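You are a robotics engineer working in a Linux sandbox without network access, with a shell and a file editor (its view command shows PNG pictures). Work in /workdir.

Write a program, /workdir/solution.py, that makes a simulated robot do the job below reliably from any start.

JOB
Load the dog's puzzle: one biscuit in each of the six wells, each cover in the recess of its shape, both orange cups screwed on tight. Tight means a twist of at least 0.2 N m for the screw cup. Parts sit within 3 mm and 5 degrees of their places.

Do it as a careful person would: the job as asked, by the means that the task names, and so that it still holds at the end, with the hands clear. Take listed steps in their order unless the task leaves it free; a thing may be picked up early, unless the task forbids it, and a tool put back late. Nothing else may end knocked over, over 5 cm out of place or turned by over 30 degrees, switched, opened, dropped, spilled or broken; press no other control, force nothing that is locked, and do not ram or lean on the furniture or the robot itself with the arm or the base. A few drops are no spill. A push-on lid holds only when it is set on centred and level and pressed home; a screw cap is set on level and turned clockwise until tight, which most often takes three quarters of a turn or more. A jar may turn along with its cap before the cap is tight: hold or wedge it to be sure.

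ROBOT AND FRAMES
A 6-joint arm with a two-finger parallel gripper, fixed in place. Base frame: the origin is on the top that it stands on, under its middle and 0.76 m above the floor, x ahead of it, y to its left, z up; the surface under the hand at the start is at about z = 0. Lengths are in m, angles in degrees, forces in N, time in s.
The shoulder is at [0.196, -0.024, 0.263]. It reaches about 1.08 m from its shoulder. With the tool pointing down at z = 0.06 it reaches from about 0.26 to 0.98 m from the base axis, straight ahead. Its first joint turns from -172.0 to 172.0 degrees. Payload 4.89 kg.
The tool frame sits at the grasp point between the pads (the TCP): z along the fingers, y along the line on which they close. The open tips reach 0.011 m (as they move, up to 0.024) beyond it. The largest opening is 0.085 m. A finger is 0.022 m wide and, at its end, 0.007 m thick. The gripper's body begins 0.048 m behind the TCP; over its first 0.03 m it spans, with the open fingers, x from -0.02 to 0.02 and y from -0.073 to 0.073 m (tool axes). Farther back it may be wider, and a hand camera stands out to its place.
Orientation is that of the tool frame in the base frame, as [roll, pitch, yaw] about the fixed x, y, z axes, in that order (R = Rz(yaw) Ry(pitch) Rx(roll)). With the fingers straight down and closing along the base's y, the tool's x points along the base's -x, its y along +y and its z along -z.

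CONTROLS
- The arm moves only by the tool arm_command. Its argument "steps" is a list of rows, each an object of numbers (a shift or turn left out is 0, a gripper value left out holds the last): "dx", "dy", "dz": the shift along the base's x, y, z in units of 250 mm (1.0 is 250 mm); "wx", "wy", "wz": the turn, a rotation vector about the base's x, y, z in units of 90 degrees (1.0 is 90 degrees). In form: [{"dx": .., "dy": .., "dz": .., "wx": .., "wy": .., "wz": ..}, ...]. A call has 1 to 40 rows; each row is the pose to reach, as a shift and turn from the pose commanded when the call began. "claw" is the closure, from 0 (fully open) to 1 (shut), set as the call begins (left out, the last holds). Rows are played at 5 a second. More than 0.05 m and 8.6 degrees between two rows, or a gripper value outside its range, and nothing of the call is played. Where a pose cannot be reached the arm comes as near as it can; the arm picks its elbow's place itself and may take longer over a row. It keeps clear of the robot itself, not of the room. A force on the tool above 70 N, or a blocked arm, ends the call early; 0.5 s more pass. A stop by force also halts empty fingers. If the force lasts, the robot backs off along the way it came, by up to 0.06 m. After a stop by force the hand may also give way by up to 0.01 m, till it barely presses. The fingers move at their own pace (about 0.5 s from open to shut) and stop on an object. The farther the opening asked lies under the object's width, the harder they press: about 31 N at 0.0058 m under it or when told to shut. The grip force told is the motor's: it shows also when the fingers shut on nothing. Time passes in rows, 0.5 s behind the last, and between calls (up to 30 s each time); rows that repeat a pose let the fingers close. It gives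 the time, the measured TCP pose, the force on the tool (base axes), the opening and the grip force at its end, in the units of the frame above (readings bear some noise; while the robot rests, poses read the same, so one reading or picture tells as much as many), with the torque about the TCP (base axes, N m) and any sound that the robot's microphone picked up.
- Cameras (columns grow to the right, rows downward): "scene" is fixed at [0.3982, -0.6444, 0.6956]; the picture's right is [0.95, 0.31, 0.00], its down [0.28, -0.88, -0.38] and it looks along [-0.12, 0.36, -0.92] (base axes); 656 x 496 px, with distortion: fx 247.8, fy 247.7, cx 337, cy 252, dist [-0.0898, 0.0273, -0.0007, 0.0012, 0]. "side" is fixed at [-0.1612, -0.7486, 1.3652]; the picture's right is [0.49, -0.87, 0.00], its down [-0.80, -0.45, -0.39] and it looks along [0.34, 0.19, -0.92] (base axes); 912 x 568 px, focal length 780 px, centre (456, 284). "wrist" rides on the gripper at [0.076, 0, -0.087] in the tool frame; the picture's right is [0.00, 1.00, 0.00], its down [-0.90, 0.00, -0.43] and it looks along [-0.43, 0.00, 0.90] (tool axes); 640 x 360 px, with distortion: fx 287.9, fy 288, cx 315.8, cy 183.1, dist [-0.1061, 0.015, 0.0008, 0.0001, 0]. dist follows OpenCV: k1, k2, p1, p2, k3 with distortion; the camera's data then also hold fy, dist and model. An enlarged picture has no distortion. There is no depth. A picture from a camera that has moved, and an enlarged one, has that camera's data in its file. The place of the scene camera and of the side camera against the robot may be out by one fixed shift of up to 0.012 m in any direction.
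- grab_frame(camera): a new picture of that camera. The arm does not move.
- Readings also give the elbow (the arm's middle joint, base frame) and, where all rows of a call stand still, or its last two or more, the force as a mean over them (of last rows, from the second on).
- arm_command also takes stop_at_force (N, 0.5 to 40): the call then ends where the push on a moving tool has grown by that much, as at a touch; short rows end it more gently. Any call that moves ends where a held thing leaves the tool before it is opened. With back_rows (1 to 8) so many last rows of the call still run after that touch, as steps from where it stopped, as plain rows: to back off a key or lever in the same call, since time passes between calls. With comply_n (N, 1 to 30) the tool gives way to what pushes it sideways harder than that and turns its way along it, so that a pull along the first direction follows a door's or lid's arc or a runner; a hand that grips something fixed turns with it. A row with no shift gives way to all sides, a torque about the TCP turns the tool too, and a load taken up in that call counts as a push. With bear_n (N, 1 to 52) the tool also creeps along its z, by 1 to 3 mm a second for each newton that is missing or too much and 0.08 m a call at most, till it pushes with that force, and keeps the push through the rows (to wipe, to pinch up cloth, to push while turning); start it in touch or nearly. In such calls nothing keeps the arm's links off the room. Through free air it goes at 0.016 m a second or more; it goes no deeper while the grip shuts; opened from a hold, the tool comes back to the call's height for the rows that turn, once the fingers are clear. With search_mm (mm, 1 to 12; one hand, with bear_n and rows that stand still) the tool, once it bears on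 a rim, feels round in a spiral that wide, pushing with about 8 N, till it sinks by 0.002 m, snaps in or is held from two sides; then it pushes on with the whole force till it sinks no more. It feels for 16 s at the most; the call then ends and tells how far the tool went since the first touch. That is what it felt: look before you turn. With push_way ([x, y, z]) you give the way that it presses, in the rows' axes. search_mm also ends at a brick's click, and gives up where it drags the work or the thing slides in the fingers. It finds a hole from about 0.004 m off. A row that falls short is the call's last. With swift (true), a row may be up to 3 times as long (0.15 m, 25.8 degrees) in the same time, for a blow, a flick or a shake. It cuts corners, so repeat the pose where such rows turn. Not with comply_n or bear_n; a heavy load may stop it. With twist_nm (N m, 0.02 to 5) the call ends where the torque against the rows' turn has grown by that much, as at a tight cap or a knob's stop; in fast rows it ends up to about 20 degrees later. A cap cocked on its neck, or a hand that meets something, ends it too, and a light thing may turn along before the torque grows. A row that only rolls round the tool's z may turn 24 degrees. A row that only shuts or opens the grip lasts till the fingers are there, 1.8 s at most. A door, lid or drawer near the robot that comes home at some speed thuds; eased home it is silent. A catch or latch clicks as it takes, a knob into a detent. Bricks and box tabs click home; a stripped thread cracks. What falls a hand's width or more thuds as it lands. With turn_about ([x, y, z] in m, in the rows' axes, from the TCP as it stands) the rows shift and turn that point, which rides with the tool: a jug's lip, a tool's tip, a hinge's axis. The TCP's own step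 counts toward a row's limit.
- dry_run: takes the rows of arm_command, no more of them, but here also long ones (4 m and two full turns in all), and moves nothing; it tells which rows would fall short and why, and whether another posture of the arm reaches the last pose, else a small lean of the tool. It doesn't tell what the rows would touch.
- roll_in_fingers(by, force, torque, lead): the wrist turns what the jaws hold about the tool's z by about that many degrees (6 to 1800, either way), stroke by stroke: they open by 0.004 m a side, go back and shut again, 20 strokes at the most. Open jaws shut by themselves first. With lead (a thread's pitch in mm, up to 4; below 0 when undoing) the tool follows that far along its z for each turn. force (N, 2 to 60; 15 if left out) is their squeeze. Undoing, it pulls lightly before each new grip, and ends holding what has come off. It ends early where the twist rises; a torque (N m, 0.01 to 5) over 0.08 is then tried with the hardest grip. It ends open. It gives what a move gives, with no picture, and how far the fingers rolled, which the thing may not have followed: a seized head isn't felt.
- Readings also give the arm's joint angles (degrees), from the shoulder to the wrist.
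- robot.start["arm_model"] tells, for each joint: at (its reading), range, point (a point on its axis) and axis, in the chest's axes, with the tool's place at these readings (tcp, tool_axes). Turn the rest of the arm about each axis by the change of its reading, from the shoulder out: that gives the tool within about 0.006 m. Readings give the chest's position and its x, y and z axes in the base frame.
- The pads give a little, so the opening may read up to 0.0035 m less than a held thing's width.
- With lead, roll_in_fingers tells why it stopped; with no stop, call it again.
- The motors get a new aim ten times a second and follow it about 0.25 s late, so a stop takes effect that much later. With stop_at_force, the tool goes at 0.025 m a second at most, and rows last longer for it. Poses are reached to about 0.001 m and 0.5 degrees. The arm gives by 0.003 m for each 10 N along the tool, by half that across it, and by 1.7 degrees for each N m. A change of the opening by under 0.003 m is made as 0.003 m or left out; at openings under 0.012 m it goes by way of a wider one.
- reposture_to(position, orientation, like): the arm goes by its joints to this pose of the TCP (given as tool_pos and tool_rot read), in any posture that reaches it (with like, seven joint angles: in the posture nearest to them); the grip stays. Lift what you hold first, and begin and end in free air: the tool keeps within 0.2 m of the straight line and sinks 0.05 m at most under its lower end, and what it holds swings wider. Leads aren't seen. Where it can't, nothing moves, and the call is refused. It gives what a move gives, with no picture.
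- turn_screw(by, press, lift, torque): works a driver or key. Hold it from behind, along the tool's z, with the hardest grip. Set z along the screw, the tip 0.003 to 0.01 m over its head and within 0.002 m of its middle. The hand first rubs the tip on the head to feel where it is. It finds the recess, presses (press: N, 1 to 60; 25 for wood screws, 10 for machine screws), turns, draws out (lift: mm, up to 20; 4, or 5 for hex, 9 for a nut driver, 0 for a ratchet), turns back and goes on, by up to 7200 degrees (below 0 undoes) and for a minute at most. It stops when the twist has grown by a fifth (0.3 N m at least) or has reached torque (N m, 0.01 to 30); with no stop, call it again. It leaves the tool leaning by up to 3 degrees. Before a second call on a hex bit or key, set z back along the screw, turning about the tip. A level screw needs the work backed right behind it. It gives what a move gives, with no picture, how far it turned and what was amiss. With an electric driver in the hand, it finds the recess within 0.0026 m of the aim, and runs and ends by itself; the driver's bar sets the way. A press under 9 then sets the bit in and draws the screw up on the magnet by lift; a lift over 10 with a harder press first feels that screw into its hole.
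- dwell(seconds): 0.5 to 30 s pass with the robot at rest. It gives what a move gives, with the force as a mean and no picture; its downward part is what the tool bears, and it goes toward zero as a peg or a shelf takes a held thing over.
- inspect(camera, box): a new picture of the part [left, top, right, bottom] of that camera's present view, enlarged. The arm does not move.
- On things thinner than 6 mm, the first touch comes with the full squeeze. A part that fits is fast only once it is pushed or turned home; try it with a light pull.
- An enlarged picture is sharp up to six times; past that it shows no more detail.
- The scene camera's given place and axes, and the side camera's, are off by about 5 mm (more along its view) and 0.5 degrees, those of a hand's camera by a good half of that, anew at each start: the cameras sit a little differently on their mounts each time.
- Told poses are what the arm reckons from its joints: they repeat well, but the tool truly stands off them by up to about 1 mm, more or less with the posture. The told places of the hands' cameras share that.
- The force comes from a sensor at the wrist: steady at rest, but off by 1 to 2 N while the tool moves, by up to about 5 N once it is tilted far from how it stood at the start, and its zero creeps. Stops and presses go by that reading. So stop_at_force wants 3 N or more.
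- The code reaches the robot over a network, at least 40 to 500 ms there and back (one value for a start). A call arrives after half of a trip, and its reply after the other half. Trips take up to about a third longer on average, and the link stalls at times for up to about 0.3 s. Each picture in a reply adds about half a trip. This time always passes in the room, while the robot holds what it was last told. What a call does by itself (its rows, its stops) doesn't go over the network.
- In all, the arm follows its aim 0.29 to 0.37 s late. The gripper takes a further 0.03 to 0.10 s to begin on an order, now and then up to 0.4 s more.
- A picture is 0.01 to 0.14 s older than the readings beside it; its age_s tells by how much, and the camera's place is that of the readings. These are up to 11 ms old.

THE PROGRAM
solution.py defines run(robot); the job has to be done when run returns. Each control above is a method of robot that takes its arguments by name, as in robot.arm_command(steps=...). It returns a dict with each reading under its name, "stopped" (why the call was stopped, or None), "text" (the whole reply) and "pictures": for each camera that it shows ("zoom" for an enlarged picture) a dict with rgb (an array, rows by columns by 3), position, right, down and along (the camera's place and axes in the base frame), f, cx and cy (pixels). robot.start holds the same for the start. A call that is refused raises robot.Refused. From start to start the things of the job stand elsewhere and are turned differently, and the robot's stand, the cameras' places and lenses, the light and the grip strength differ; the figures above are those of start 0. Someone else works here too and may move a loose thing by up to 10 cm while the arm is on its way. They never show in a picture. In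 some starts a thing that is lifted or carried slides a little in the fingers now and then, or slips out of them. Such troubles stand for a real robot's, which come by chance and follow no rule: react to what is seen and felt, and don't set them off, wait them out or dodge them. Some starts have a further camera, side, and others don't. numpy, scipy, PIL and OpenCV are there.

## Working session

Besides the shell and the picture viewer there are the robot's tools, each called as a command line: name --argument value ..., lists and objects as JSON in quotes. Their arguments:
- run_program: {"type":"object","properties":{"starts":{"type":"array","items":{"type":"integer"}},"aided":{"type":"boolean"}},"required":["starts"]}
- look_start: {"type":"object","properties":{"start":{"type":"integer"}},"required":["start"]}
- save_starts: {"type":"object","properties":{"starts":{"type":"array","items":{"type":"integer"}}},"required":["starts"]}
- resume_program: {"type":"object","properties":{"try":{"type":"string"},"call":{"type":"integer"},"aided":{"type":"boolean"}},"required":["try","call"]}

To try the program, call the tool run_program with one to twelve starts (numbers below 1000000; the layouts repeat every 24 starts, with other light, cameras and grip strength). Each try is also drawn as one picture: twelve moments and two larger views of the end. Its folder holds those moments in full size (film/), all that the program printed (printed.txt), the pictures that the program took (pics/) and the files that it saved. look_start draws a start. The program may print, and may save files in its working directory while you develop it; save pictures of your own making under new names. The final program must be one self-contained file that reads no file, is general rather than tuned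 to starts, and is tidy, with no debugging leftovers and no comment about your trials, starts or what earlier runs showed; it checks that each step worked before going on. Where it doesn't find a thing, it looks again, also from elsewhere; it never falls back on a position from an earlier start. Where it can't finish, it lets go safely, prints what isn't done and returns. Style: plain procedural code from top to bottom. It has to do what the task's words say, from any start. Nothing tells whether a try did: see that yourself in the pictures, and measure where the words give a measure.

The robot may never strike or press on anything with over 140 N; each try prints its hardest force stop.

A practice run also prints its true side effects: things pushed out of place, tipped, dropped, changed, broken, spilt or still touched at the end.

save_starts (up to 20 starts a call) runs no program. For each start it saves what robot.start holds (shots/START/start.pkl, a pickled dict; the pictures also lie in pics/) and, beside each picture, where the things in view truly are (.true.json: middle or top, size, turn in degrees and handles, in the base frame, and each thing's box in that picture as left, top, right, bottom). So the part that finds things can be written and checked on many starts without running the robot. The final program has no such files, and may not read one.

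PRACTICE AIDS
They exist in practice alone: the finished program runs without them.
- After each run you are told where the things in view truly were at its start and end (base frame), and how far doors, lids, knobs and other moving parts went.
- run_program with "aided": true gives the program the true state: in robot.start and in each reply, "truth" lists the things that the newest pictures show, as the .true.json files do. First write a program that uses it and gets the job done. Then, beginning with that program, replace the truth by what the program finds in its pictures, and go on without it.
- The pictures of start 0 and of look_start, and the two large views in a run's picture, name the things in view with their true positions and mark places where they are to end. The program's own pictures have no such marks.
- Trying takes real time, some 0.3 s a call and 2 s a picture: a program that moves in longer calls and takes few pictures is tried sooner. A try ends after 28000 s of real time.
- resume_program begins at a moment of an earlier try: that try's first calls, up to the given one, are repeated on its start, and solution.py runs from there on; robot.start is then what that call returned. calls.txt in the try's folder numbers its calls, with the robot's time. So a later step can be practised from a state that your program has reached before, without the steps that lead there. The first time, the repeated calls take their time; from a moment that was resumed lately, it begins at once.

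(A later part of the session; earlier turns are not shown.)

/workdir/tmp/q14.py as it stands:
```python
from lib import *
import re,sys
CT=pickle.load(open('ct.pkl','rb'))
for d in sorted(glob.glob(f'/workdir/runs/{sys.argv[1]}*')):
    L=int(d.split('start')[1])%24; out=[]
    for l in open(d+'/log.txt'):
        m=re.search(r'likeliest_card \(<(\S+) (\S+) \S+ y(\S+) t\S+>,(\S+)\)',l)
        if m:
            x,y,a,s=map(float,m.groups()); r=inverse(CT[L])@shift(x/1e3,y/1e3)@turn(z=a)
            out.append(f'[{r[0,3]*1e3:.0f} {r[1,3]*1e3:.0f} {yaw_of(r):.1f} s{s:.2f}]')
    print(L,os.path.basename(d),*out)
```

run_program --starts '[173,149,197,200,201,202,203,204,205,206,207,208]' --aided true

```text
start 173: the program ran to its end; ended at 747 s after 384 calls; force stops 0; side effects: none; picture: runs/038_start173/film.png
truly, at the start (base frame, m): dog puzzle middle [0.256, -0.508, 0.024], turned 155.0 degrees; bone biscuit middle [0.247, -0.084, 0.016], turned 38.0 degrees; bone biscuit middle [0.224, -0.151, 0.012], turned -47.0 degrees; bone biscuit middle [0.413, -0.085, 0.016], turned 14.0 degrees; bone biscuit middle [0.223, -0.228, 0.012], turned -170.0 degrees; bone biscuit middle [0.381, -0.163, 0.016], turned 131.0 degrees; bone biscuit middle [0.325, -0.264, 0.016], turned 59.0 degrees; square cover middle [0.202, -0.807, 0.016], turned -42.0 degrees; pentagon cover middle [0.405, -0.725, 0.026], turned -90.0 degrees; round cover middle [0.298, -0.825, 0.026], turned -90.0 degrees; hexagon cover middle [0.402, -0.925, 0.026], turned -90.0 degrees; screw cup middle [0.314, -0.744, 0.022], turned 8.0 degrees; screw cup middle [0.402, -0.825, 0.022], turned -90.0 degrees
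truly, at the end (base frame, m): dog puzzle middle [0.256, -0.505, 0.024], turned 155.0 degrees; bone biscuit middle [0.275, -0.464, 0.015], turned 3.0 degrees; bone biscuit middle [0.356, -0.502, 0.015], turned -37.0 degrees; bone biscuit middle [0.195, -0.426, 0.015], turned -25.0 degrees; bone biscuit middle [0.156, -0.508, 0.015], turned -143.0 degrees; bone biscuit middle [0.316, -0.583, 0.015], turned 97.0 degrees; bone biscuit middle [0.236, -0.546, 0.015], turned 42.0 degrees; square cover middle [0.316, -0.583, 0.045], turned -25.0 degrees; pentagon cover middle [0.16, -0.511, 0.045], turned -133.0 degrees; round cover middle [0.355, -0.502, 0.045], turned -73.0 degrees; hexagon cover middle [0.195, -0.427, 0.045], turned -84.0 degrees; screw cup middle [0.275, -0.464, 0.048], turned -168.0 degrees; screw cup middle [0.237, -0.546, 0.048], turned 101.0 degrees; cover board middle [0.35, -0.825, 0.005], turned -90.0 degrees; leaflet middle [0.618, -0.475, 0.133], turned -94.0 degrees; biscuit board middle [0.338, -0.18, 0.005], turned -90.0 degrees
The puzzle is loaded.

start 149: the program ran to its end; ended at 769 s after 385 calls; force stops 0; side effects: none; picture: runs/038_start149/film.png
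truly, at the start (base frame, m): dog puzzle middle [0.256, -0.508, 0.024], turned 155.0 degrees; bone biscuit middle [0.247, -0.084, 0.016], turned 38.0 degrees; bone biscuit middle [0.224, -0.151, 0.012], turned -47.0 degrees; bone biscuit middle [0.413, -0.085, 0.016], turned 14.0 degrees; bone biscuit middle [0.223, -0.228, 0.012], turned -170.0 degrees; bone biscuit middle [0.381, -0.163, 0.016], turned 131.0 degrees; bone biscuit middle [0.325, -0.264, 0.016], turned 59.0 degrees; square cover middle [0.202, -0.807, 0.016], turned -42.0 degrees; pentagon cover middle [0.405, -0.725, 0.026], turned -90.0 degrees; round cover middle [0.298, -0.825, 0.026], turned -90.0 degrees; hexagon cover middle [0.402, -0.925, 0.026], turned -90.0 degrees; screw cup middle [0.314, -0.744, 0.022], turned 8.0 degrees; screw cup middle [0.402, -0.825, 0.022], turned -90.0 degrees
truly, at the end (base frame, m): dog puzzle middle [0.256, -0.506, 0.024], turned 155.0 degrees; bone biscuit middle [0.316, -0.585, 0.015], turned 8.0 degrees; bone biscuit middle [0.355, -0.503, 0.015], turned -52.0 degrees; bone biscuit middle [0.196, -0.428, 0.015], turned -21.0 degrees; bone biscuit middle [0.276, -0.466, 0.015], turned -153.0 degrees; bone biscuit middle [0.158, -0.51, 0.015], turned 99.0 degrees; bone biscuit middle [0.237, -0.547, 0.015], turned 38.0 degrees; square cover middle [0.316, -0.584, 0.045], turned -25.0 degrees; pentagon cover middle [0.159, -0.511, 0.045], turned -133.0 degrees; round cover middle [0.354, -0.502, 0.045], turned -88.0 degrees; hexagon cover middle [0.195, -0.428, 0.045], turned -145.0 degrees; screw cup middle [0.275, -0.465, 0.048], turned -168.0 degrees; screw cup middle [0.236, -0.547, 0.048], turned 101.0 degrees; cover board middle [0.35, -0.825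, 0.005], turned -90.0 degrees; leaflet middle [0.618, -0.474, 0.133], turned -94.0 degrees; biscuit board middle [0.338, -0.18, 0.005], turned -90.0 degrees
At the round well: the biscuit is no longer where it was.
The puzzle is loaded.

start 197: the program ran to its end; ended at 710 s after 385 calls; force stops 0; side effects: none; picture: runs/038_start197/film.png
truly, at the start (base frame, m): dog puzzle middle [0.256, -0.508, 0.024], turned 155.0 degrees; bone biscuit middle [0.247, -0.084, 0.016], turned 38.0 degrees; bone biscuit middle [0.224, -0.151, 0.012], turned -47.0 degrees; bone biscuit middle [0.413, -0.085, 0.016], turned 14.0 degrees; bone biscuit middle [0.223, -0.228, 0.012], turned -170.0 degrees; bone biscuit middle [0.381, -0.163, 0.016], turned 131.0 degrees; bone biscuit middle [0.325, -0.264, 0.016], turned 59.0 degrees; square cover middle [0.202, -0.807, 0.016], turned -42.0 degrees; pentagon cover middle [0.405, -0.725, 0.026], turned -90.0 degrees; round cover middle [0.298, -0.825, 0.026], turned -90.0 degrees; hexagon cover middle [0.402, -0.925, 0.026], turned -90.0 degrees; screw cup middle [0.314, -0.744, 0.022], turned 8.0 degrees; screw cup middle [0.402, -0.825, 0.022], turned -90.0 degrees; leaflet middle [0.615, -0.476, 0.133], turned -93.0 degrees
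truly, at the end (base frame, m): dog puzzle middle [0.256, -0.506, 0.024], turned 154.0 degrees; bone biscuit middle [0.158, -0.509, 0.015], turned 8.0 degrees; bone biscuit middle [0.195, -0.428, 0.015], turned -80.0 degrees; bone biscuit middle [0.355, -0.504, 0.015], turned -22.0 degrees; bone biscuit middle [0.275, -0.465, 0.015], turned -125.0 degrees; bone biscuit middle [0.237, -0.546, 0.015], turned 99.0 degrees; bone biscuit middle [0.316, -0.585, 0.015], turned 37.0 degrees; square cover middle [0.316, -0.584, 0.045], turned -26.0 degrees; pentagon cover middle [0.16, -0.512, 0.045], turned -133.0 degrees; round cover middle [0.355, -0.504, 0.045], turned -86.0 degrees; hexagon cover middle [0.196, -0.428, 0.045], turned -145.0 degrees; screw cup middle [0.276, -0.466, 0.048], turned -168.0 degrees; screw cup middle [0.237, -0.547, 0.048], turned 101.0 degrees; cover board middle [0.35, -0.825, 0.005], turned -90.0 degrees; leaflet middle [0.615, -0.476, 0.133], turned -93.0 degrees; biscuit board middle [0.338, -0.18, 0.005], turned -90.0 degrees
The puzzle is loaded.

start 200: the program ran to its end; ended at 922 s after 457 calls; force stops 0; side effects: none; picture: runs/038_start200/film.png
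truly, at the start (base frame, m): dog puzzle middle [0.52, -0.35, 0.024], turned 0.0 degrees; bone biscuit middle [0.073, -0.238, 0.006], turned 94.0 degrees; bone biscuit middle [0.273, -0.493, 0.006], turned 94.0 degrees; bone biscuit middle [0.054, -0.465, 0.006], turned -148.0 degrees; bone biscuit middle [0.202, -0.356, 0.016], turned -28.0 degrees; bone biscuit middle [0.119, -0.464, 0.012], turned 89.0 degrees; bone biscuit middle [0.347, -0.352, 0.013], turned -65.0 degrees; square cover middle [0.925, -0.402, 0.026], turned 0.0 degrees; pentagon cover middle [0.752, -0.49, 0.016], turned -36.0 degrees; round cover middle [0.825, -0.402, 0.026], turned 0.0 degrees; hexagon cover middle [0.925, -0.298, 0.026], turned 0.0 degrees; screw cup middle [0.733, -0.343, 0.022], turned 123.0 degrees; screw cup middle [0.825, -0.298, 0.022], turned 0.0 degrees; pepper mill middle [0.52, 0.062, 0.09], turned 99.0 degrees; pillar candle middle [0.608, 0.085, 0.067], turned 0.0 degrees; pillar candle middle [0.696, 0.085, 0.047], turned 0.0 degrees
truly, at the end (base frame, m): dog puzzle middle [0.519, -0.348, 0.024], turned -1.0 degrees; bone biscuit middle [0.605, -0.397, 0.015], turned 149.0 degrees; bone biscuit middle [0.43, -0.392, 0.015], turned 123.0 degrees; bone biscuit middle [0.519, -0.393, 0.015], turned -79.0 degrees; bone biscuit middle [0.608, -0.307, 0.015], turned 27.0 degrees; bone biscuit middle [0.521, -0.303, 0.015], turned 155.0 degrees; bone biscuit middle [0.433, -0.301, 0.015], turned -61.0 degrees; square cover middle [0.432, -0.302, 0.045], turned -91.0 degrees; pentagon cover middle [0.608, -0.302, 0.045], turned -1.0 degrees; round cover middle [0.43, -0.391, 0.045], turned -29.0 degrees; hexagon cover middle [0.606, -0.396, 0.045], turned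 -1.0 degrees; screw cup middle [0.518, -0.393, 0.048], turned -61.0 degrees; screw cup middle [0.52, -0.303, 0.048], turned 149.0 degrees; leaflet middle [0.435, -0.097, 0.133], turned -1.0 degrees
At the hexagon well: the biscuit is no longer where it was.
The puzzle is loaded.

start 201: the program ran to its end; ended at 917 s after 435 calls; force stops 0; side effects: none; picture: runs/038_start201/film.png
truly, at the start (base frame, m): dog puzzle middle [0.52, -0.35, 0.024], turned 0.0 degrees; bone biscuit middle [0.059, -0.406, 0.006], turned 120.0 degrees; bone biscuit middle [0.15, -0.387, 0.016], turned -41.0 degrees; bone biscuit middle [0.272, -0.423, 0.016], turned 147.0 degrees; bone biscuit middle [0.125, -0.28, 0.016], turned 18.0 degrees; bone biscuit middle [0.107, -0.492, 0.006], turned 103.0 degrees; bone biscuit middle [0.221, -0.351, 0.016], turned 18.0 degrees; square cover middle [0.713, -0.492, 0.016], turned 9.0 degrees; pentagon cover middle [0.725, -0.295, 0.026], turned 0.0 degrees; round cover middle [0.825, -0.402, 0.026], turned 0.0 degrees; hexagon cover middle [0.925, -0.298, 0.026], turned 0.0 degrees; screw cup middle [0.725, -0.402, 0.022], turned 0.0 degrees; screw cup middle [0.825, -0.298, 0.022], turned 0.0 degrees; leaflet middle [0.466, -0.13, 0.133], turned 0.0 degrees; cover board middle [0.825, -0.35, 0.005], turned 0.0 degrees; pepper mill middle [0.522, 0.054, 0.09], turned 104.0 degrees
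truly, at the end (base frame, m): dog puzzle middle [0.519, -0.349, 0.024], turned 0.0 degrees; bone biscuit middle [0.607, -0.394, 0.015], turned -175.0 degrees; bone biscuit middle [0.607, -0.303, 0.015], turned 5.0 degrees; bone biscuit middle [0.521, -0.392, 0.015], turned 177.0 degrees; bone biscuit middle [0.431, -0.305, 0.015], turned 64.0 degrees; bone biscuit middle [0.431, -0.394, 0.015], turned 153.0 degrees; bone biscuit middle [0.518, -0.303, 0.015], turned 68.0 degrees; square cover middle [0.43, -0.304, 0.045], turned 0.0 degrees; pentagon cover middle [0.606, -0.3, 0.045], turned 0.0 degrees; round cover middle [0.431, -0.395, 0.045], turned -18.0 degrees; hexagon cover middle [0.607, -0.393, 0.045], turned 0.0 degrees; screw cup middle [0.519, -0.304, 0.048], turned -179.0 degrees; screw cup middle [0.519, -0.394, 0.048], turned 150.0 degrees; leaflet middle [0.466, -0.129, 0.133], turned 0.0 degrees
At the hexagon well: the biscuit is no longer where it was.
The puzzle is loaded.

start 202: the program ran to its end; ended at 1074 s after 502 calls; force stops 0; side effects: none; picture: runs/038_start202/film.png
truly, at the start (base frame, m): dog puzzle middle [0.47, -0.3, 0.024], turned 0.0 degrees; bone biscuit middle [0.085, -0.439, 0.011], turned -178.0 degrees; bone biscuit middle [0.137, -0.271, 0.016], turned 123.0 degrees; bone biscuit middle [0.17, -0.352, 0.016], turned -48.0 degrees; bone biscuit middle [-0.004, -0.389, 0.006], turned 77.0 degrees; bone biscuit middle [0.0, -0.319, 0.006], turned -106.0 degrees; bone biscuit middle [0.253, -0.329, 0.016], turned 48.0 degrees; square cover middle [0.875, -0.352, 0.026], turned 0.0 degrees; pentagon cover middle [0.675, -0.245, 0.026], turned 0.0 degrees; round cover middle [0.675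, -0.327, 0.026], turned 21.0 degrees; hexagon cover middle [0.875, -0.248, 0.026], turned 0.0 degrees; screw cup middle [0.691, -0.432, 0.017], turned 48.0 degrees; screw cup middle [0.775, -0.248, 0.022], turned 0.0 degrees; pillar candle middle [0.558, 0.135, 0.067], turned 0.0 degrees; pepper mill middle [0.476, 0.133, 0.09], turned 102.0 degrees; pillar candle middle [0.646, 0.133, 0.047], turned 10.0 degrees
truly, at the end (base frame, m): dog puzzle middle [0.469, -0.298, 0.024], turned 0.0 degrees; bone biscuit middle [0.38, -0.342, 0.015], turned -149.0 degrees; bone biscuit middle [0.556, -0.253, 0.015], turned -177.0 degrees; bone biscuit middle [0.557, -0.342, 0.015], turned 4.0 degrees; bone biscuit middle [0.47, -0.343, 0.015], turned 127.0 degrees; bone biscuit middle [0.381, -0.253, 0.015], turned -67.0 degrees; bone biscuit middle [0.471, -0.254, 0.015], turned 91.0 degrees; square cover middle [0.382, -0.253, 0.045], turned 0.0 degrees; pentagon cover middle [0.558, -0.249, 0.045], turned 0.0 degrees; round cover middle [0.382, -0.342, 0.045], turned 13.0 degrees; hexagon cover middle [0.557, -0.342, 0.045], turned 0.0 degrees; screw cup middle [0.469, -0.343, 0.048], turned -145.0 degrees; screw cup middle [0.469, -0.253, 0.048], turned -173.0 degrees; leaflet middle [0.41, -0.049, 0.133], turned -2.0 degrees
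At the pentagon well: the biscuit is no longer where it was.
The puzzle is loaded.

start 203: the program ran to its end; ended at 1414 s after 591 calls; force stops 1, the hardest at 74 N; side effects: none; picture: runs/038_start203/film.png
truly, at the start (base frame, m): dog puzzle middle [0.58, 0.156, 0.024], turned 45.0 degrees; bone biscuit middle [0.368, -0.205, 0.014], turned 126.0 degrees; bone biscuit middle [0.581, -0.045, 0.006], turned -31.0 degrees; bone biscuit middle [0.275, -0.201, 0.006], turned 80.0 degrees; bone biscuit middle [0.356, -0.037, 0.016], turned 63.0 degrees; bone biscuit middle [0.392, 0.023, 0.016], turned 57.0 degrees; bone biscuit middle [0.46, -0.001, 0.016], turned 81.0 degrees; square cover middle [0.903, 0.405, 0.026], turned 45.0 degrees; pentagon cover middle [0.651, 0.386, 0.024], turned -148.0 degrees; round cover middle [0.816, 0.195, 0.016], turned 104.0 degrees; hexagon cover middle [0.829, 0.479, 0.026], turned 45.0 degrees; screw cup middle [0.738, 0.317, 0.022], turned 57.0 degrees; screw cup middle [0.759, 0.408, 0.022], turned 45.0 degrees; pepper mill middle [0.282, 0.459, 0.09], turned 146.0 degrees; leaflet middle [0.382, 0.346, 0.133], turned 44.0 degrees; pillar candle middle [0.334, 0.525, 0.067], turned 45.0 degrees
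truly, at the end (base frame, m): dog puzzle middle [0.578, 0.156, 0.024], turned 45.0 degrees; bone biscuit middle [0.381, -0.266, 0.011], turned -79.0 degrees; bone biscuit middle [0.547, 0.188, 0.015], turned -10.0 degrees; bone biscuit middle [0.549, 0.062, 0.015], turned 134.0 degrees; bone biscuit middle [0.673, 0.186, 0.015], turned 107.0 degrees; bone biscuit middle [0.607, 0.25, 0.015], turned 68.0 degrees; bone biscuit middle [0.61, 0.123, 0.015], turned 105.0 degrees; square cover middle [0.903, 0.405, 0.026], turned 45.0 degrees; pentagon cover middle [0.609, 0.246, 0.045], turned -170.0 degrees; round cover middle [0.549, 0.061, 0.045], turned 92.0 degrees; hexagon cover middle [0.673, 0.186, 0.045], turned 45.0 degrees; screw cup middle [0.61, 0.124, 0.048], turned -126.0 degrees; screw cup middle [0.547, 0.188, 0.048], turned -130.0 degrees; leaflet middle [0.382, 0.346, 0.133], turned 44.0 degrees; biscuit board middle [0.364, -0.06, 0.005], turned 45.0 degrees; cover board middle [0.796, 0.371, 0.005], turned 45.0 degrees
At the round well: the biscuit slipped out of the fingers.
At the square well: the biscuit slipped out of the fingers.
At the square well: no loose biscuit was found.
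At the square well: the hand met something hard.
At the square well: no loose biscuit was found.
Not done: the biscuit of the square well.
Not done: the cover of the square well.

start 204: the program ran to its end; ended at 785 s after 427 calls; force stops 0; side effects: none; picture: runs/038_start204/film.png
truly, at the start (base frame, m): dog puzzle middle [0.47, -0.35, 0.024], turned 0.0 degrees; bone biscuit middle [-0.008, -0.317, 0.006], turned -119.0 degrees; bone biscuit middle [0.303, -0.321, 0.006], turned -87.0 degrees; bone biscuit middle [0.294, -0.451, 0.013], turned 109.0 degrees; bone biscuit middle [0.081, -0.35, 0.016], turned 136.0 degrees; bone biscuit middle [0.184, -0.458, 0.011], turned 180.0 degrees; bone biscuit middle [0.083, -0.463, 0.012], turned 114.0 degrees; square cover middle [0.875, -0.402, 0.026], turned 0.0 degrees; pentagon cover middle [0.675, -0.294, 0.026], turned 0.0 degrees; round cover middle [0.775, -0.402, 0.026], turned 0.0 degrees; hexagon cover middle [0.875, -0.298, 0.026], turned 0.0 degrees; screw cup middle [0.712, -0.478, 0.017], turned -91.0 degrees; screw cup middle [0.775, -0.298, 0.022], turned 0.0 degrees; leaflet middle [0.423, -0.079, 0.133], turned 3.0 degrees; cover board middle [0.775, -0.35, 0.005], turned 0.0 degrees; dinner plate middle [0.83, -0.05, 0.013], turned 90.0 degrees
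truly, at the end (base frame, m): dog puzzle middle [0.47, -0.349, 0.024], turned 0.0 degrees; bone biscuit middle [0.383, -0.303, 0.015], turned -62.0 degrees; bone biscuit middle [0.558, -0.393, 0.015], turned -51.0 degrees; bone biscuit middle [0.47, -0.303, 0.015], turned 123.0 degrees; bone biscuit middle [0.559, -0.304, 0.015], turned -157.0 degrees; bone biscuit middle [0.381, -0.394, 0.015], turned -146.0 degrees; bone biscuit middle [0.47, -0.393, 0.015], turned 154.0 degrees; square cover middle [0.382, -0.304, 0.045], turned 0.0 degrees; pentagon cover middle [0.558, -0.3, 0.045], turned 0.0 degrees; round cover middle [0.381, -0.393, 0.045], turned -18.0 degrees; hexagon cover middle [0.558, -0.394, 0.045], turned 0.0 degrees; screw cup middle [0.47, -0.304, 0.048], turned 96.0 degrees; screw cup middle [0.47, -0.394, 0.048], turned 158.0 degrees; leaflet middle [0.423, -0.079, 0.133], turned 3.0 degrees
The puzzle is loaded.

start 205: the program ran to its end; ended at 948 s after 441 calls; force stops 0; side effects: none; picture: runs/038_start205/film.png
truly, at the start (base frame, m): dog puzzle middle [0.495, -0.441, 0.024], turned 78.0 degrees; bone biscuit middle [0.05, -0.314, 0.006], turned 32.0 degrees; bone biscuit middle [0.155, -0.316, 0.016], turned -31.0 degrees; bone biscuit middle [0.259, -0.454, 0.014], turned 41.0 degrees; bone biscuit middle [0.096, -0.4, 0.016], turned -15.0 degrees; bone biscuit middle [0.041, -0.412, 0.006], turned 99.0 degrees; bone biscuit middle [0.338, -0.394, 0.016], turned -87.0 degrees; square cover middle [0.859, -0.224, 0.021], turned 87.0 degrees; pentagon cover middle [0.687, -0.296, 0.026], turned -178.0 degrees; round cover middle [0.825, -0.402, 0.026], turned 0.0 degrees; hexagon cover middle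 [0.925, -0.298, 0.026], turned 0.0 degrees; screw cup middle [0.754, -0.492, 0.012], turned 62.0 degrees; screw cup middle [0.767, -0.278, 0.022], turned 173.0 degrees; leaflet middle [0.402, -0.106, 0.133], turned -7.0 degrees; pepper mill middle [0.527, 0.071, 0.09], turned 100.0 degrees; drinking glass middle [0.344, 0.085, 0.055], turned 90.0 degrees
truly, at the end (base frame, m): dog puzzle middle [0.492, -0.437, 0.024], turned 78.0 degrees; bone biscuit middle [0.537, -0.447, 0.015], turned 83.0 degrees; bone biscuit middle [0.431, -0.515, 0.015], turned -8.0 degrees; bone biscuit middle [0.449, -0.429, 0.015], turned 83.0 degrees; bone biscuit middle [0.555, -0.361, 0.015], turned 50.0 degrees; bone biscuit middle [0.519, -0.534, 0.015], turned 138.0 degrees; bone biscuit middle [0.467, -0.343, 0.015], turned -69.0 degrees; square cover middle [0.43, -0.515, 0.045], turned 78.0 degrees; pentagon cover middle [0.466, -0.345, 0.045], turned 150.0 degrees; round cover middle [0.518, -0.532, 0.045], turned -11.0 degrees; hexagon cover middle [0.555, -0.361, 0.045], turned -42.0 degrees; screw cup middle [0.536, -0.447, 0.048], turned -121.0 degrees; screw cup middle [0.448, -0.428, 0.048], turned -35.0 degrees; leaflet middle [0.401, -0.107, 0.133], turned -8.0 degrees
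The puzzle is loaded.

start 206: the program ran to its end; ended at 890 s after 456 calls; force stops 0; side effects: none; picture: runs/038_start206/film.png
truly, at the start (base frame, m): dog puzzle middle [0.52, -0.3, 0.024], turned 0.0 degrees; bone biscuit middle [0.15, -0.34, 0.016], turned -145.0 degrees; bone biscuit middle [0.101, -0.388, 0.016], turned 1.0 degrees; bone biscuit middle [0.214, -0.323, 0.016], turned -94.0 degrees; bone biscuit middle [0.336, -0.341, 0.016], turned -78.0 degrees; bone biscuit middle [0.293, -0.385, 0.016], turned 89.0 degrees; bone biscuit middle [0.244, -0.437, 0.006], turned -172.0 degrees; square cover middle [0.925, -0.352, 0.026], turned 0.0 degrees; pentagon cover middle [0.72, -0.186, 0.024], turned -171.0 degrees; round cover middle [0.777, -0.316, 0.026], turned -28.0 degrees; hexagon cover middle [0.925, -0.248, 0.026], turned 0.0 degrees; screw cup middle [0.728, -0.448, 0.012], turned -107.0 degrees; screw cup middle [0.806, -0.227, 0.022], turned -9.0 degrees; pepper mill middle [0.526, 0.138, 0.09], turned 97.0 degrees; leaflet middle [0.415, -0.025, 0.133], turned 1.0 degrees; drinking glass middle [0.427, 0.127, 0.055], turned 90.0 degrees
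truly, at the end (base frame, m): dog puzzle middle [0.519, -0.298, 0.024], turned 0.0 degrees; bone biscuit middle [0.608, -0.254, 0.015], turned -86.0 degrees; bone biscuit middle [0.429, -0.343, 0.015], turned 63.0 degrees; bone biscuit middle [0.607, -0.343, 0.015], turned -58.0 degrees; bone biscuit middle [0.518, -0.343, 0.015], turned -57.0 degrees; bone biscuit middle [0.519, -0.254, 0.015], turned 112.0 degrees; bone biscuit middle [0.431, -0.253, 0.015], turned -112.0 degrees; square cover middle [0.431, -0.254, 0.045], turned 0.0 degrees; pentagon cover middle [0.604, -0.256, 0.045], turned 144.0 degrees; round cover middle [0.431, -0.344, 0.045], turned -53.0 degrees; hexagon cover middle [0.606, -0.343, 0.045], turned 0.0 degrees; screw cup middle [0.519, -0.343, 0.048], turned 66.0 degrees; screw cup middle [0.519, -0.253, 0.048], turned 106.0 degrees; leaflet middle [0.416, -0.027, 0.133], turned 1.0 degrees
At the square well: the biscuit is no longer where it was.
The puzzle is loaded.

start 207: the program ran to its end; ended at 837 s after 408 calls; force stops 0; side effects: none; picture: runs/038_start207/film.png
truly, at the start (base frame, m): dog puzzle middle [0.685, 0.044, 0.024], turned -54.0 degrees; bone biscuit middle [0.376, -0.105, 0.016], turned -158.0 degrees; bone biscuit middle [0.524, -0.168, 0.006], turned 48.0 degrees; bone biscuit middle [0.506, -0.096, 0.016], turned -117.0 degrees; bone biscuit middle [0.373, -0.232, 0.016], turned -112.0 degrees; bone biscuit middle [0.48, -0.008, 0.016], turned -55.0 degrees; bone biscuit middle [0.313, -0.181, 0.016], turned -157.0 degrees; square cover middle [0.923, 0.379, 0.026], turned 46.0 degrees; pentagon cover middle [0.685, 0.304, 0.026], turned 128.0 degrees; round cover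 middle [0.85, 0.286, 0.026], turned -43.0 degrees; hexagon cover middle [0.848, 0.451, 0.026], turned 46.0 degrees; screw cup middle [0.759, 0.23, 0.022], turned -79.0 degrees; screw cup middle [0.779, 0.379, 0.022], turned 46.0 degrees; leaflet middle [0.412, 0.284, 0.133], turned 42.0 degrees; pepper mill middle [0.314, 0.429, 0.09], turned 145.0 degrees; pillar candle middle [0.37, 0.49, 0.067], turned 45.0 degrees
truly, at the end (base frame, m): dog puzzle middle [0.684, 0.044, 0.024], turned -54.0 degrees; bone biscuit middle [0.594, 0.088, 0.015], turned -110.0 degrees; bone biscuit middle [0.772, -0.001, 0.015], turned 71.0 degrees; bone biscuit middle [0.669, 0.141, 0.015], turned -79.0 degrees; bone biscuit middle [0.699, -0.053, 0.015], turned -79.0 degrees; bone biscuit middle [0.719, 0.07, 0.015], turned -54.0 degrees; bone biscuit middle [0.649, 0.017, 0.015], turned -118.0 degrees; square cover middle [0.668, 0.142, 0.045], turned 36.0 degrees; pentagon cover middle [0.768, -0.001, 0.045], turned 90.0 degrees; round cover middle [0.595, 0.089, 0.045], turned -59.0 degrees; hexagon cover middle [0.699, -0.053, 0.045], turned 6.0 degrees; screw cup middle [0.647, 0.018, 0.048], turned 44.0 degrees; screw cup middle [0.72, 0.071, 0.048], turned -136.0 degrees; cover board middle [0.816, 0.343, 0.005], turned 46.0 degrees; leaflet middle [0.412, 0.284, 0.133], turned 42.0 degrees; biscuit board middle [0.4, -0.095, 0.005], turned 45.0 degrees
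The puzzle is loaded.

start 208: the program ran to its end; ended at 951 s after 451 calls; force stops 0; side effects: none; picture: runs/038_start208/film.png
truly, at the start (base frame, m): dog puzzle middle [0.46, -0.359, 0.024], turned 172.0 degrees; bone biscuit middle [0.236, -0.388, 0.016], turned 4.0 degrees; bone biscuit middle [0.1, -0.281, 0.016], turned 127.0 degrees; bone biscuit middle [0.255, -0.444, 0.006], turned 143.0 degrees; bone biscuit middle [0.264, -0.283, 0.016], turned 164.0 degrees; bone biscuit middle [0.061, -0.392, 0.016], turned 145.0 degrees; bone biscuit middle [0.164, -0.368, 0.016], turned 99.0 degrees; square cover middle [0.875, -0.352, 0.026], turned 0.0 degrees; pentagon cover middle [0.675, -0.245, 0.026], turned 0.0 degrees; round cover middle [0.775, -0.352, 0.026], turned 0.0 degrees; hexagon cover middle [0.875, -0.248, 0.026], turned 0.0 degrees; screw cup middle [0.718, -0.44, 0.012], turned 160.0 degrees; screw cup middle [0.683, -0.354, 0.022], turned -170.0 degrees; leaflet middle [0.471, -0.027, 0.133], turned 0.0 degrees; pillar candle middle [0.558, 0.135, 0.067], turned 0.0 degrees; pepper mill middle [0.47, 0.135, 0.09], turned 100.0 degrees
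truly, at the end (base frame, m): dog puzzle middle [0.46, -0.358, 0.024], turned 172.0 degrees; bone biscuit middle [0.466, -0.315, 0.015], turned 26.0 degrees; bone biscuit middle [0.379, -0.303, 0.015], turned 169.0 degrees; bone biscuit middle [0.454, -0.403, 0.015], turned 176.0 degrees; bone biscuit middle [0.366, -0.391, 0.015], turned 176.0 degrees; bone biscuit middle [0.553, -0.325, 0.015], turned -155.0 degrees; bone biscuit middle [0.541, -0.415, 0.015], turned 130.0 degrees; square cover middle [0.541, -0.414, 0.045], turned -7.0 degrees; pentagon cover middle [0.365, -0.388, 0.045], turned 27.0 degrees; round cover middle [0.553, -0.325, 0.045], turned -13.0 degrees; hexagon cover middle [0.379, -0.302, 0.045], turned -7.0 degrees; screw cup middle [0.454, -0.403, 0.048], turned -35.0 degrees; screw cup middle [0.466, -0.314, 0.048], turned -6.0 degrees; leaflet middle [0.471, -0.028, 0.133], turned 0.0 degrees
At the square well: the biscuit slipped out of the fingers.
The puzzle is loaded.
```

```bash
cd /workdir; grep -nE 'FAILED|!!|PRESS|END' runs/038_start203/log.txt | cut -c1-420; cd tmp; python q14.py 038
```

```text
233:   !! #156 arm_command tool_pos: [0.4438, -0.1185, 0.094] moment: [-0.12, -0.1, 0.0] opening: 0.0371 grasp_force: 0.0 stopped in row 13: the held thing left the tool; the commanded pose is now the measured one
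234:   FAILED line_up the biscuit slipped out of the fingers
321:   !! #209 arm_command tool_pos: [0.4395, -0.1501, 0.0922] moment: [-0.13, -0.05, 0.04] opening: 0.0371 grasp_force: 0.1 stopped in row 5: the held thing left the tool; the commanded pose is now the measured one
322:   FAILED line_up the biscuit slipped out of the fingers
489:   FAILED take no loose biscuit was found
509:     !! #327 arm_command tool_pos: [-0.0516, 0.3012, 0.1886] moment: [-0.18, 0.17, -0.07] opening: 0.08 grasp_force: 0.1 stops so far: 1, the hardest at 74 N stopped in row 14: the force on the tool passed its limit at 74 N (the readings are from after the stop); the commanded pose is now the measured one
510:     FAILED look_at the hand met something hard
679:   FAILED take no loose biscuit was found
808:  !! #510 arm_command tool_pos: [0.6724, 0.1853, 0.0639] mean force: [-0.74, -0.4, 6.87] moment: [0.21, -0.03, 0.02] opening: 0.0173 grasp_force: 13.9 the tool went since the first touch: [0.0003, 0.0012, -0.0038] stops so far: 1, the hardest at 74 N stopped in row 3: it sank and bears again, or is held from two sides; the commanded pose is now the measured one
850:  !! #541 roll_in_fingers tool_pos: [0.5472, 0.1874, 0.0604] mean force: [-0.93, -0.35, -0.2] moment: [0.02, -0.06, -0.03] opening: 0.0733 grasp_force: 0.0 stops so far: 1, the hardest at 74 N fingers rolled: 476.0 strokes: 5 stopped: the twist at the wrist rose to the torque asked for
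901:  !! #578 roll_in_fingers tool_pos: [0.6101, 0.1239, 0.0613] mean force: [-1.2, 0.03, 0.02] moment: [-0.04, -0.21, -0.01] opening: 0.0733 grasp_force: 0.0 stops so far: 1, the hardest at 74 N fingers rolled: 524.0 strokes: 6 stopped: the twist at the wrist rose to the torque asked for
915: END robot 1413.8 real 2285 cpu 205 calls 591 pics 163
5 038_start149 [-2 -1 -0.2 s0.39] [0 2 0.1 s0.58] [-1 2 -0.1 s0.76]
5 038_start173 [103 -0 -0.6 s0.41] [3 4 -0.4 s0.65] [2 4 -0.5 s0.73] [-1 3 -0.3 s0.77]
5 038_start197 [2 -1 -0.4 s0.70] [0 -0 -0.5 s0.77] [-2 -0 -0.6 s0.75]
8 038_start200 [1 -1 -0.2 s0.60] [1 -1 -0.2 s0.57] [-1 0 -0.3 s0.69] [-1 1 -0.3 s0.69] [84 4 -0.5 s0.73] [85 2 -0.4 s0.60] [1 -1 0.2 s0.55]
9 038_start201 [-0 -2 0.4 s0.77] [-1 -2 0.5 s0.71] [-0 -1 0.4 s0.68] [-0 -1 0.4 s0.67] [54 4 0.3 s0.70] [55 4 0.4 s0.59] [-1 -1 0.6 s0.58]
10 038_start202 [3 3 0.1 s0.33] [3 3 -0.0 s0.30] [2 -2 -0.3 s0.44] [3 -3 -0.1 s0.43] [108 3 0.2 s0.66] [105 2 0.3 s0.60] [2 -4 0.5 s0.49]
11 038_start203 [-8 1 -0.0 s0.24] [-8 1 -0.0 s0.26] [-9 1 -0.0 s0.28] [-3 -0 0.3 s0.72]
12 038_start204 [1 0 0.2 s0.78] [1 0 0.3 s0.76] [-1 0 0.1 s0.60] [-1 0 0.2 s0.60] [103 5 -0.1 s0.73] [103 4 -0.1 s0.62] [-2 -1 -0.1 s0.56]
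13 038_start205 [1 -1 -0.2 s0.76] [0 -0 -0.2 s0.77] [-1 -0 -0.2 s0.51] [-1 -0 -0.1 s0.50] [103 3 -0.8 s0.74] [105 2 -0.7 s0.61] [-3 -2 -0.7 s0.48]
14 038_start206 [-23 3 -0.1 s0.23] [-26 3 -0.2 s0.22] [-26 4 -0.2 s0.23] [-27 4 -0.3 s0.23] [6 5 -0.4 s0.20] [-28 4 -0.4 s0.22] [6 5 -0.3 s0.21] [5 5 -0.8 s0.23] [1 -3 -0.1 s0.44] [2 -3 -0.0 s0.46] [103 2 0.1 s0.50] [104 3 -0.0 s0.65] [1 -3 -0.0 s0.49]
15 038_start207 [2 1 0.5 s0.46] [2 1 0.5 s0.51] [1 2 0.4 s0.74]
16 038_start208 [1 -1 0.3 s0.45] [0 1 -0.1 s0.44] [-2 -2 0.0 s0.64] [-2 -2 0.0 s0.64] [47 1 -0.4 s0.74] [48 2 -0.3 s0.63] [-1 -3 0.0 s0.57]
```

```bash
cd /workdir; sed -n '215,240p;305,345p;485,515p' runs/038_start203/log.txt | cut -c1-330; grep -A3 '^327\|^ *327' runs/038_start203/calls.txt | cut -c1-300 | head
```

```text
    -> survey True
    search biscuit (v146) (<276.5 -201.8 -0.9 y79.7 t1.2>,0.7982)
    refine biscuit (<276.3 -201.6 0.7 y79.5 t0.1>,0.8235)
    search biscuit (v146) (<276.3 -201.6 0.0 y79.5 t0.0>,0.8024)
    refine biscuit (<276.3 -201.6 0.0 y79.5 t0.0>,0.8235)
    refine biscuit (<276.3 -201.6 0.0 y79.5 t0.0>,0.8235)
   measure_part True
   approach (ends,<276.3 -201.6 30.6 y169.5 t0.0>) [-70.    0.3   0.    0.   -0.  -59.5]
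    search biscuit (v146,v149) (<276.0 -201.7 -0.8 y79.9 t1.4>,0.8135)
    refine biscuit (<276.3 -201.7 -0.7 y79.5 t0.5>,0.9032)
    search biscuit (v146,v149) (<276.0 -201.7 0.0 y79.4 t0.0>,0.7679)
    refine biscuit (<276.1 -201.6 0.0 y79.6 t0.0>,0.9032)
    refine biscuit (<275.9 -201.6 0.0 y79.6 t0.0>,0.8235)
   measure_part True
   approach (ends,<276.1 -201.6 30.6 y169.6 t0.0>) [-70.    0.3   0.    0.    0.  -59.6]
   feel_to False goal <276.1 -201.6 30.6 y169.6 t0.0> at <276.1 -201.6 30.6 y169.6 t0.0> F [-1.0, 0.6, 0.2]
   set_opening 0.0375 -> 0.04 5.4N
  [293s #154] line_up fn
   !! #156 arm_command tool_pos: [0.4438, -0.1185, 0.094] moment: [-0.12, -0.1, 0.0] opening: 0.0371 grasp_force: 0.0 stopped in row 13: the held thing left the tool; the commanded pose is now the measured one
   FAILED line_up the biscuit slipped out of the fingers
 [297s #156] load_biscuit round
    look_at True [  4.7   0.5   0.1  -0.6 -15.  -92.5]
     refine puzzle (<581.2 154.9 0.2 y45.0 t0.0>,0.8378)
     refine puzzle (<581.2 154.9 0.2 y44.9 t0.0>,0.8378)
   biscuit_in round None 
  holds_biscuit round False
    refine biscuit (<367.3 -204.1 8.3 y125.6 t25.2>,0.879)
    search biscuit (v196,v199) (<369.4 -206.1 0.0 y126.0 t0.0>,0.229)
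    refine biscuit (<369.5 -206.3 0.0 y126.3 t0.0>,0.4435)
    refine biscuit (<367.3 -204.2 8.3 y125.6 t25.2>,0.7794)
   measure_part True
   approach (ends,<375.4 -214.1 35.9 y-145.9 t25.1>) [-56.6   0.4   0.   25.    2.7 -92. ]
    search biscuit (v196,v199,v202) (<367.1 -203.9 8.5 y125.3 t25.3>,0.667)
    refine biscuit (<367.2 -204.1 8.5 y125.7 t25.3>,0.9111)
    search biscuit (v196,v199,v202) (<369.4 -206.2 0.0 y126.5 t0.0>,0.2116)
    refine biscuit (<369.3 -206.5 0.0 y127.3 t0.0>,0.4)
    refine biscuit (<367.2 -204.0 8.5 y125.9 t25.3>,0.8088)
   measure_part True
   approach (ends,<375.4 -214.0 36.1 y-145.7 t25.1>) [-56.4   0.4   0.   25.    2.4 -91.9]
   feel_to False goal <375.4 -214.0 36.1 y-145.7 t25.1> at <375.4 -214.0 36.1 y-145.7 t25.1> F [-1.4, 0.4, -0.7]
   set_opening 0.0375 -> 0.04 5.8N
  [385s #207] line_up fn
   !! #209 arm_command tool_pos: [0.4395, -0.1501, 0.0922] moment: [-0.13, -0.05, 0.04] opening: 0.0371 grasp_force: 0.1 stopped in row 5: the held thing left the tool; the commanded pose is now the measured one
   FAILED line_up the biscuit slipped out of the fingers
 [387s #209] load_biscuit square
    look_at True [ 13.6   0.4   0.1  -0.7 -15.  -92.7]
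     refine puzzle (<581.1 154.6 0.1 y45.0 t0.0>,0.8857)
     refine puzzle (<581.1 154.6 0.1 y45.0 t0.0>,0.8857)
   biscuit_in square None 
  holds_biscuit square False
  [392s #213] take biscuit fn
   [392s #213] survey [ 432.1 -144.     0. ] 0.28
    look_at True [-24.1   0.4   0.2  -0.8 -15.  -93.1]
    note_parts cup(758,409 0.84) cup(735,312 0.82) hex(831,478 0.80) squ(905,404 0.75) pen(649,386 0.71)
    -> survey True
   [397s #216] survey [817.1 385.3   0. ] 0.36
    look_at True [ 25.6   0.8   0.3  -0.4 -15.  -91.4]
    note_parts cup(758,407 0.83) cup(735,314 0.83) hex(831,478 0.80) squ(905,404 0.75) pen(649,385 0.70)
    -> survey True
   [409s #220] survey [345.1 -76.1   0. ] 0.36
    look_at True [-19.    0.3   0.3  -1.1 -15.  -94.2]
    note_parts cup(758,407 0.83) cup(735,314 0.83) hex(831,478 0.80) squ(905,404 0.75) pen(649,385 0.70)
    -> survey True
   [422s #224] survey [581.1 154.6   0. ] 0.36
    look_at True [ 14.4   0.5   0.3  -0.6 -15.  -92.2]
    note_parts cup(740,316 0.79) rou(819,194 0.77) cup(758,407 0.83) hex(831,478 0.80) squ(905,404 0.75) pen(649,385 0.70)
    -> survey True
   [681s #312] survey [ 292.6 -337.1    0. ] 0.25
    look_at True [-70.2   0.4   0.1  14.5  -3.8 -14.4]
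    note_parts bis(381,-263 0.43) cup(760,406 0.82) squ(904,404 0.75) pen(654,379 0.70) cup(739,318 0.69) hex(832,477 0.63) rou(816,194 0.58) bis(-29,248 0.34) bis(-64,224 0.34) bis(1141,786 0.31)
    -> survey True
   FAILED take no loose biscuit was found
 [688s #315] load_biscuit square
    look_at True [  2.3   0.5   0.1  14.6  -3.6 -13.4]
     refine puzzle (<581.1 154.6 0.1 y45.0 t0.0>,0.8519)
     refine puzzle (<581.2 154.6 0.1 y44.9 t0.0>,0.8519)
   biscuit_in square None 
  holds_biscuit square False
  [697s #319] take biscuit fn
   [697s #319] survey [ 381.4 -263.5    0.4] 0.2
    look_at True [-54.    0.5   0.1  14.5  -3.8 -14.2]
    note_parts bis(387,-267 0.31) cup(760,406 0.82) squ(904,404 0.75) pen(654,379 0.70) cup(739,318 0.69) hex(832,477 0.63) rou(816,194 0.58) bis(-29,248 0.34) bis(-64,224 0.34) bis(1141,786 0.31)
    -> survey True
    search biscuit (v323) (<388.4 -267.4 5.3 y101.0 t42.9>,0.2343)
    refine biscuit (<388.4 -266.9 7.2 y100.6 t42.6>,0.3235)
    search biscuit (v323) (<381.8 -267.8 0.0 y116.2 t0.0>,0.1433)
    refine biscuit (<381.8 -267.9 0.0 y116.4 t0.0>,0.2941)
    refine biscuit (<381.8 -267.9 0.0 y116.4 t0.0>,0.2941)
   measure_part False
   [702s #323] survey [-28.9 248.4   3.1] 0.2
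     dry: would fall short: row 18, 19, 20, 21, 22, 23, 24, 25, 26, 27, 28 (row 18: the arm would meet the robot's body; short by 0.028 m an
     !! #327 arm_command tool_pos: [-0.0516, 0.3012, 0.1886] moment: [-0.18, 0.17, -0.07] opening: 0.08 grasp_force: 0.1 stops so far: 1, the hardest at 74 N stopped in row 14: the force on the tool passed its limit at 74 N (the readings are from after the stop); the commanded pose is now the measured one
     FAILED look_at the hand met something hard
 [718s #327] load_biscuit square
    look_at True [  2.3   0.5   0.1  14.6  -3.6 -13.4]
     refine puzzle (<581.1 154.4 0.1 y45.0 t0.0>,0.8519)
     refine puzzle (<581.1 154.3 0.1 y44.9 t0.0>,0.8519)
   biscuit_in square None 
327 717.8 s arm_command
328 718.1 s dry_run
329 726.2 s arm_command
330 727.7 s arm_command
```

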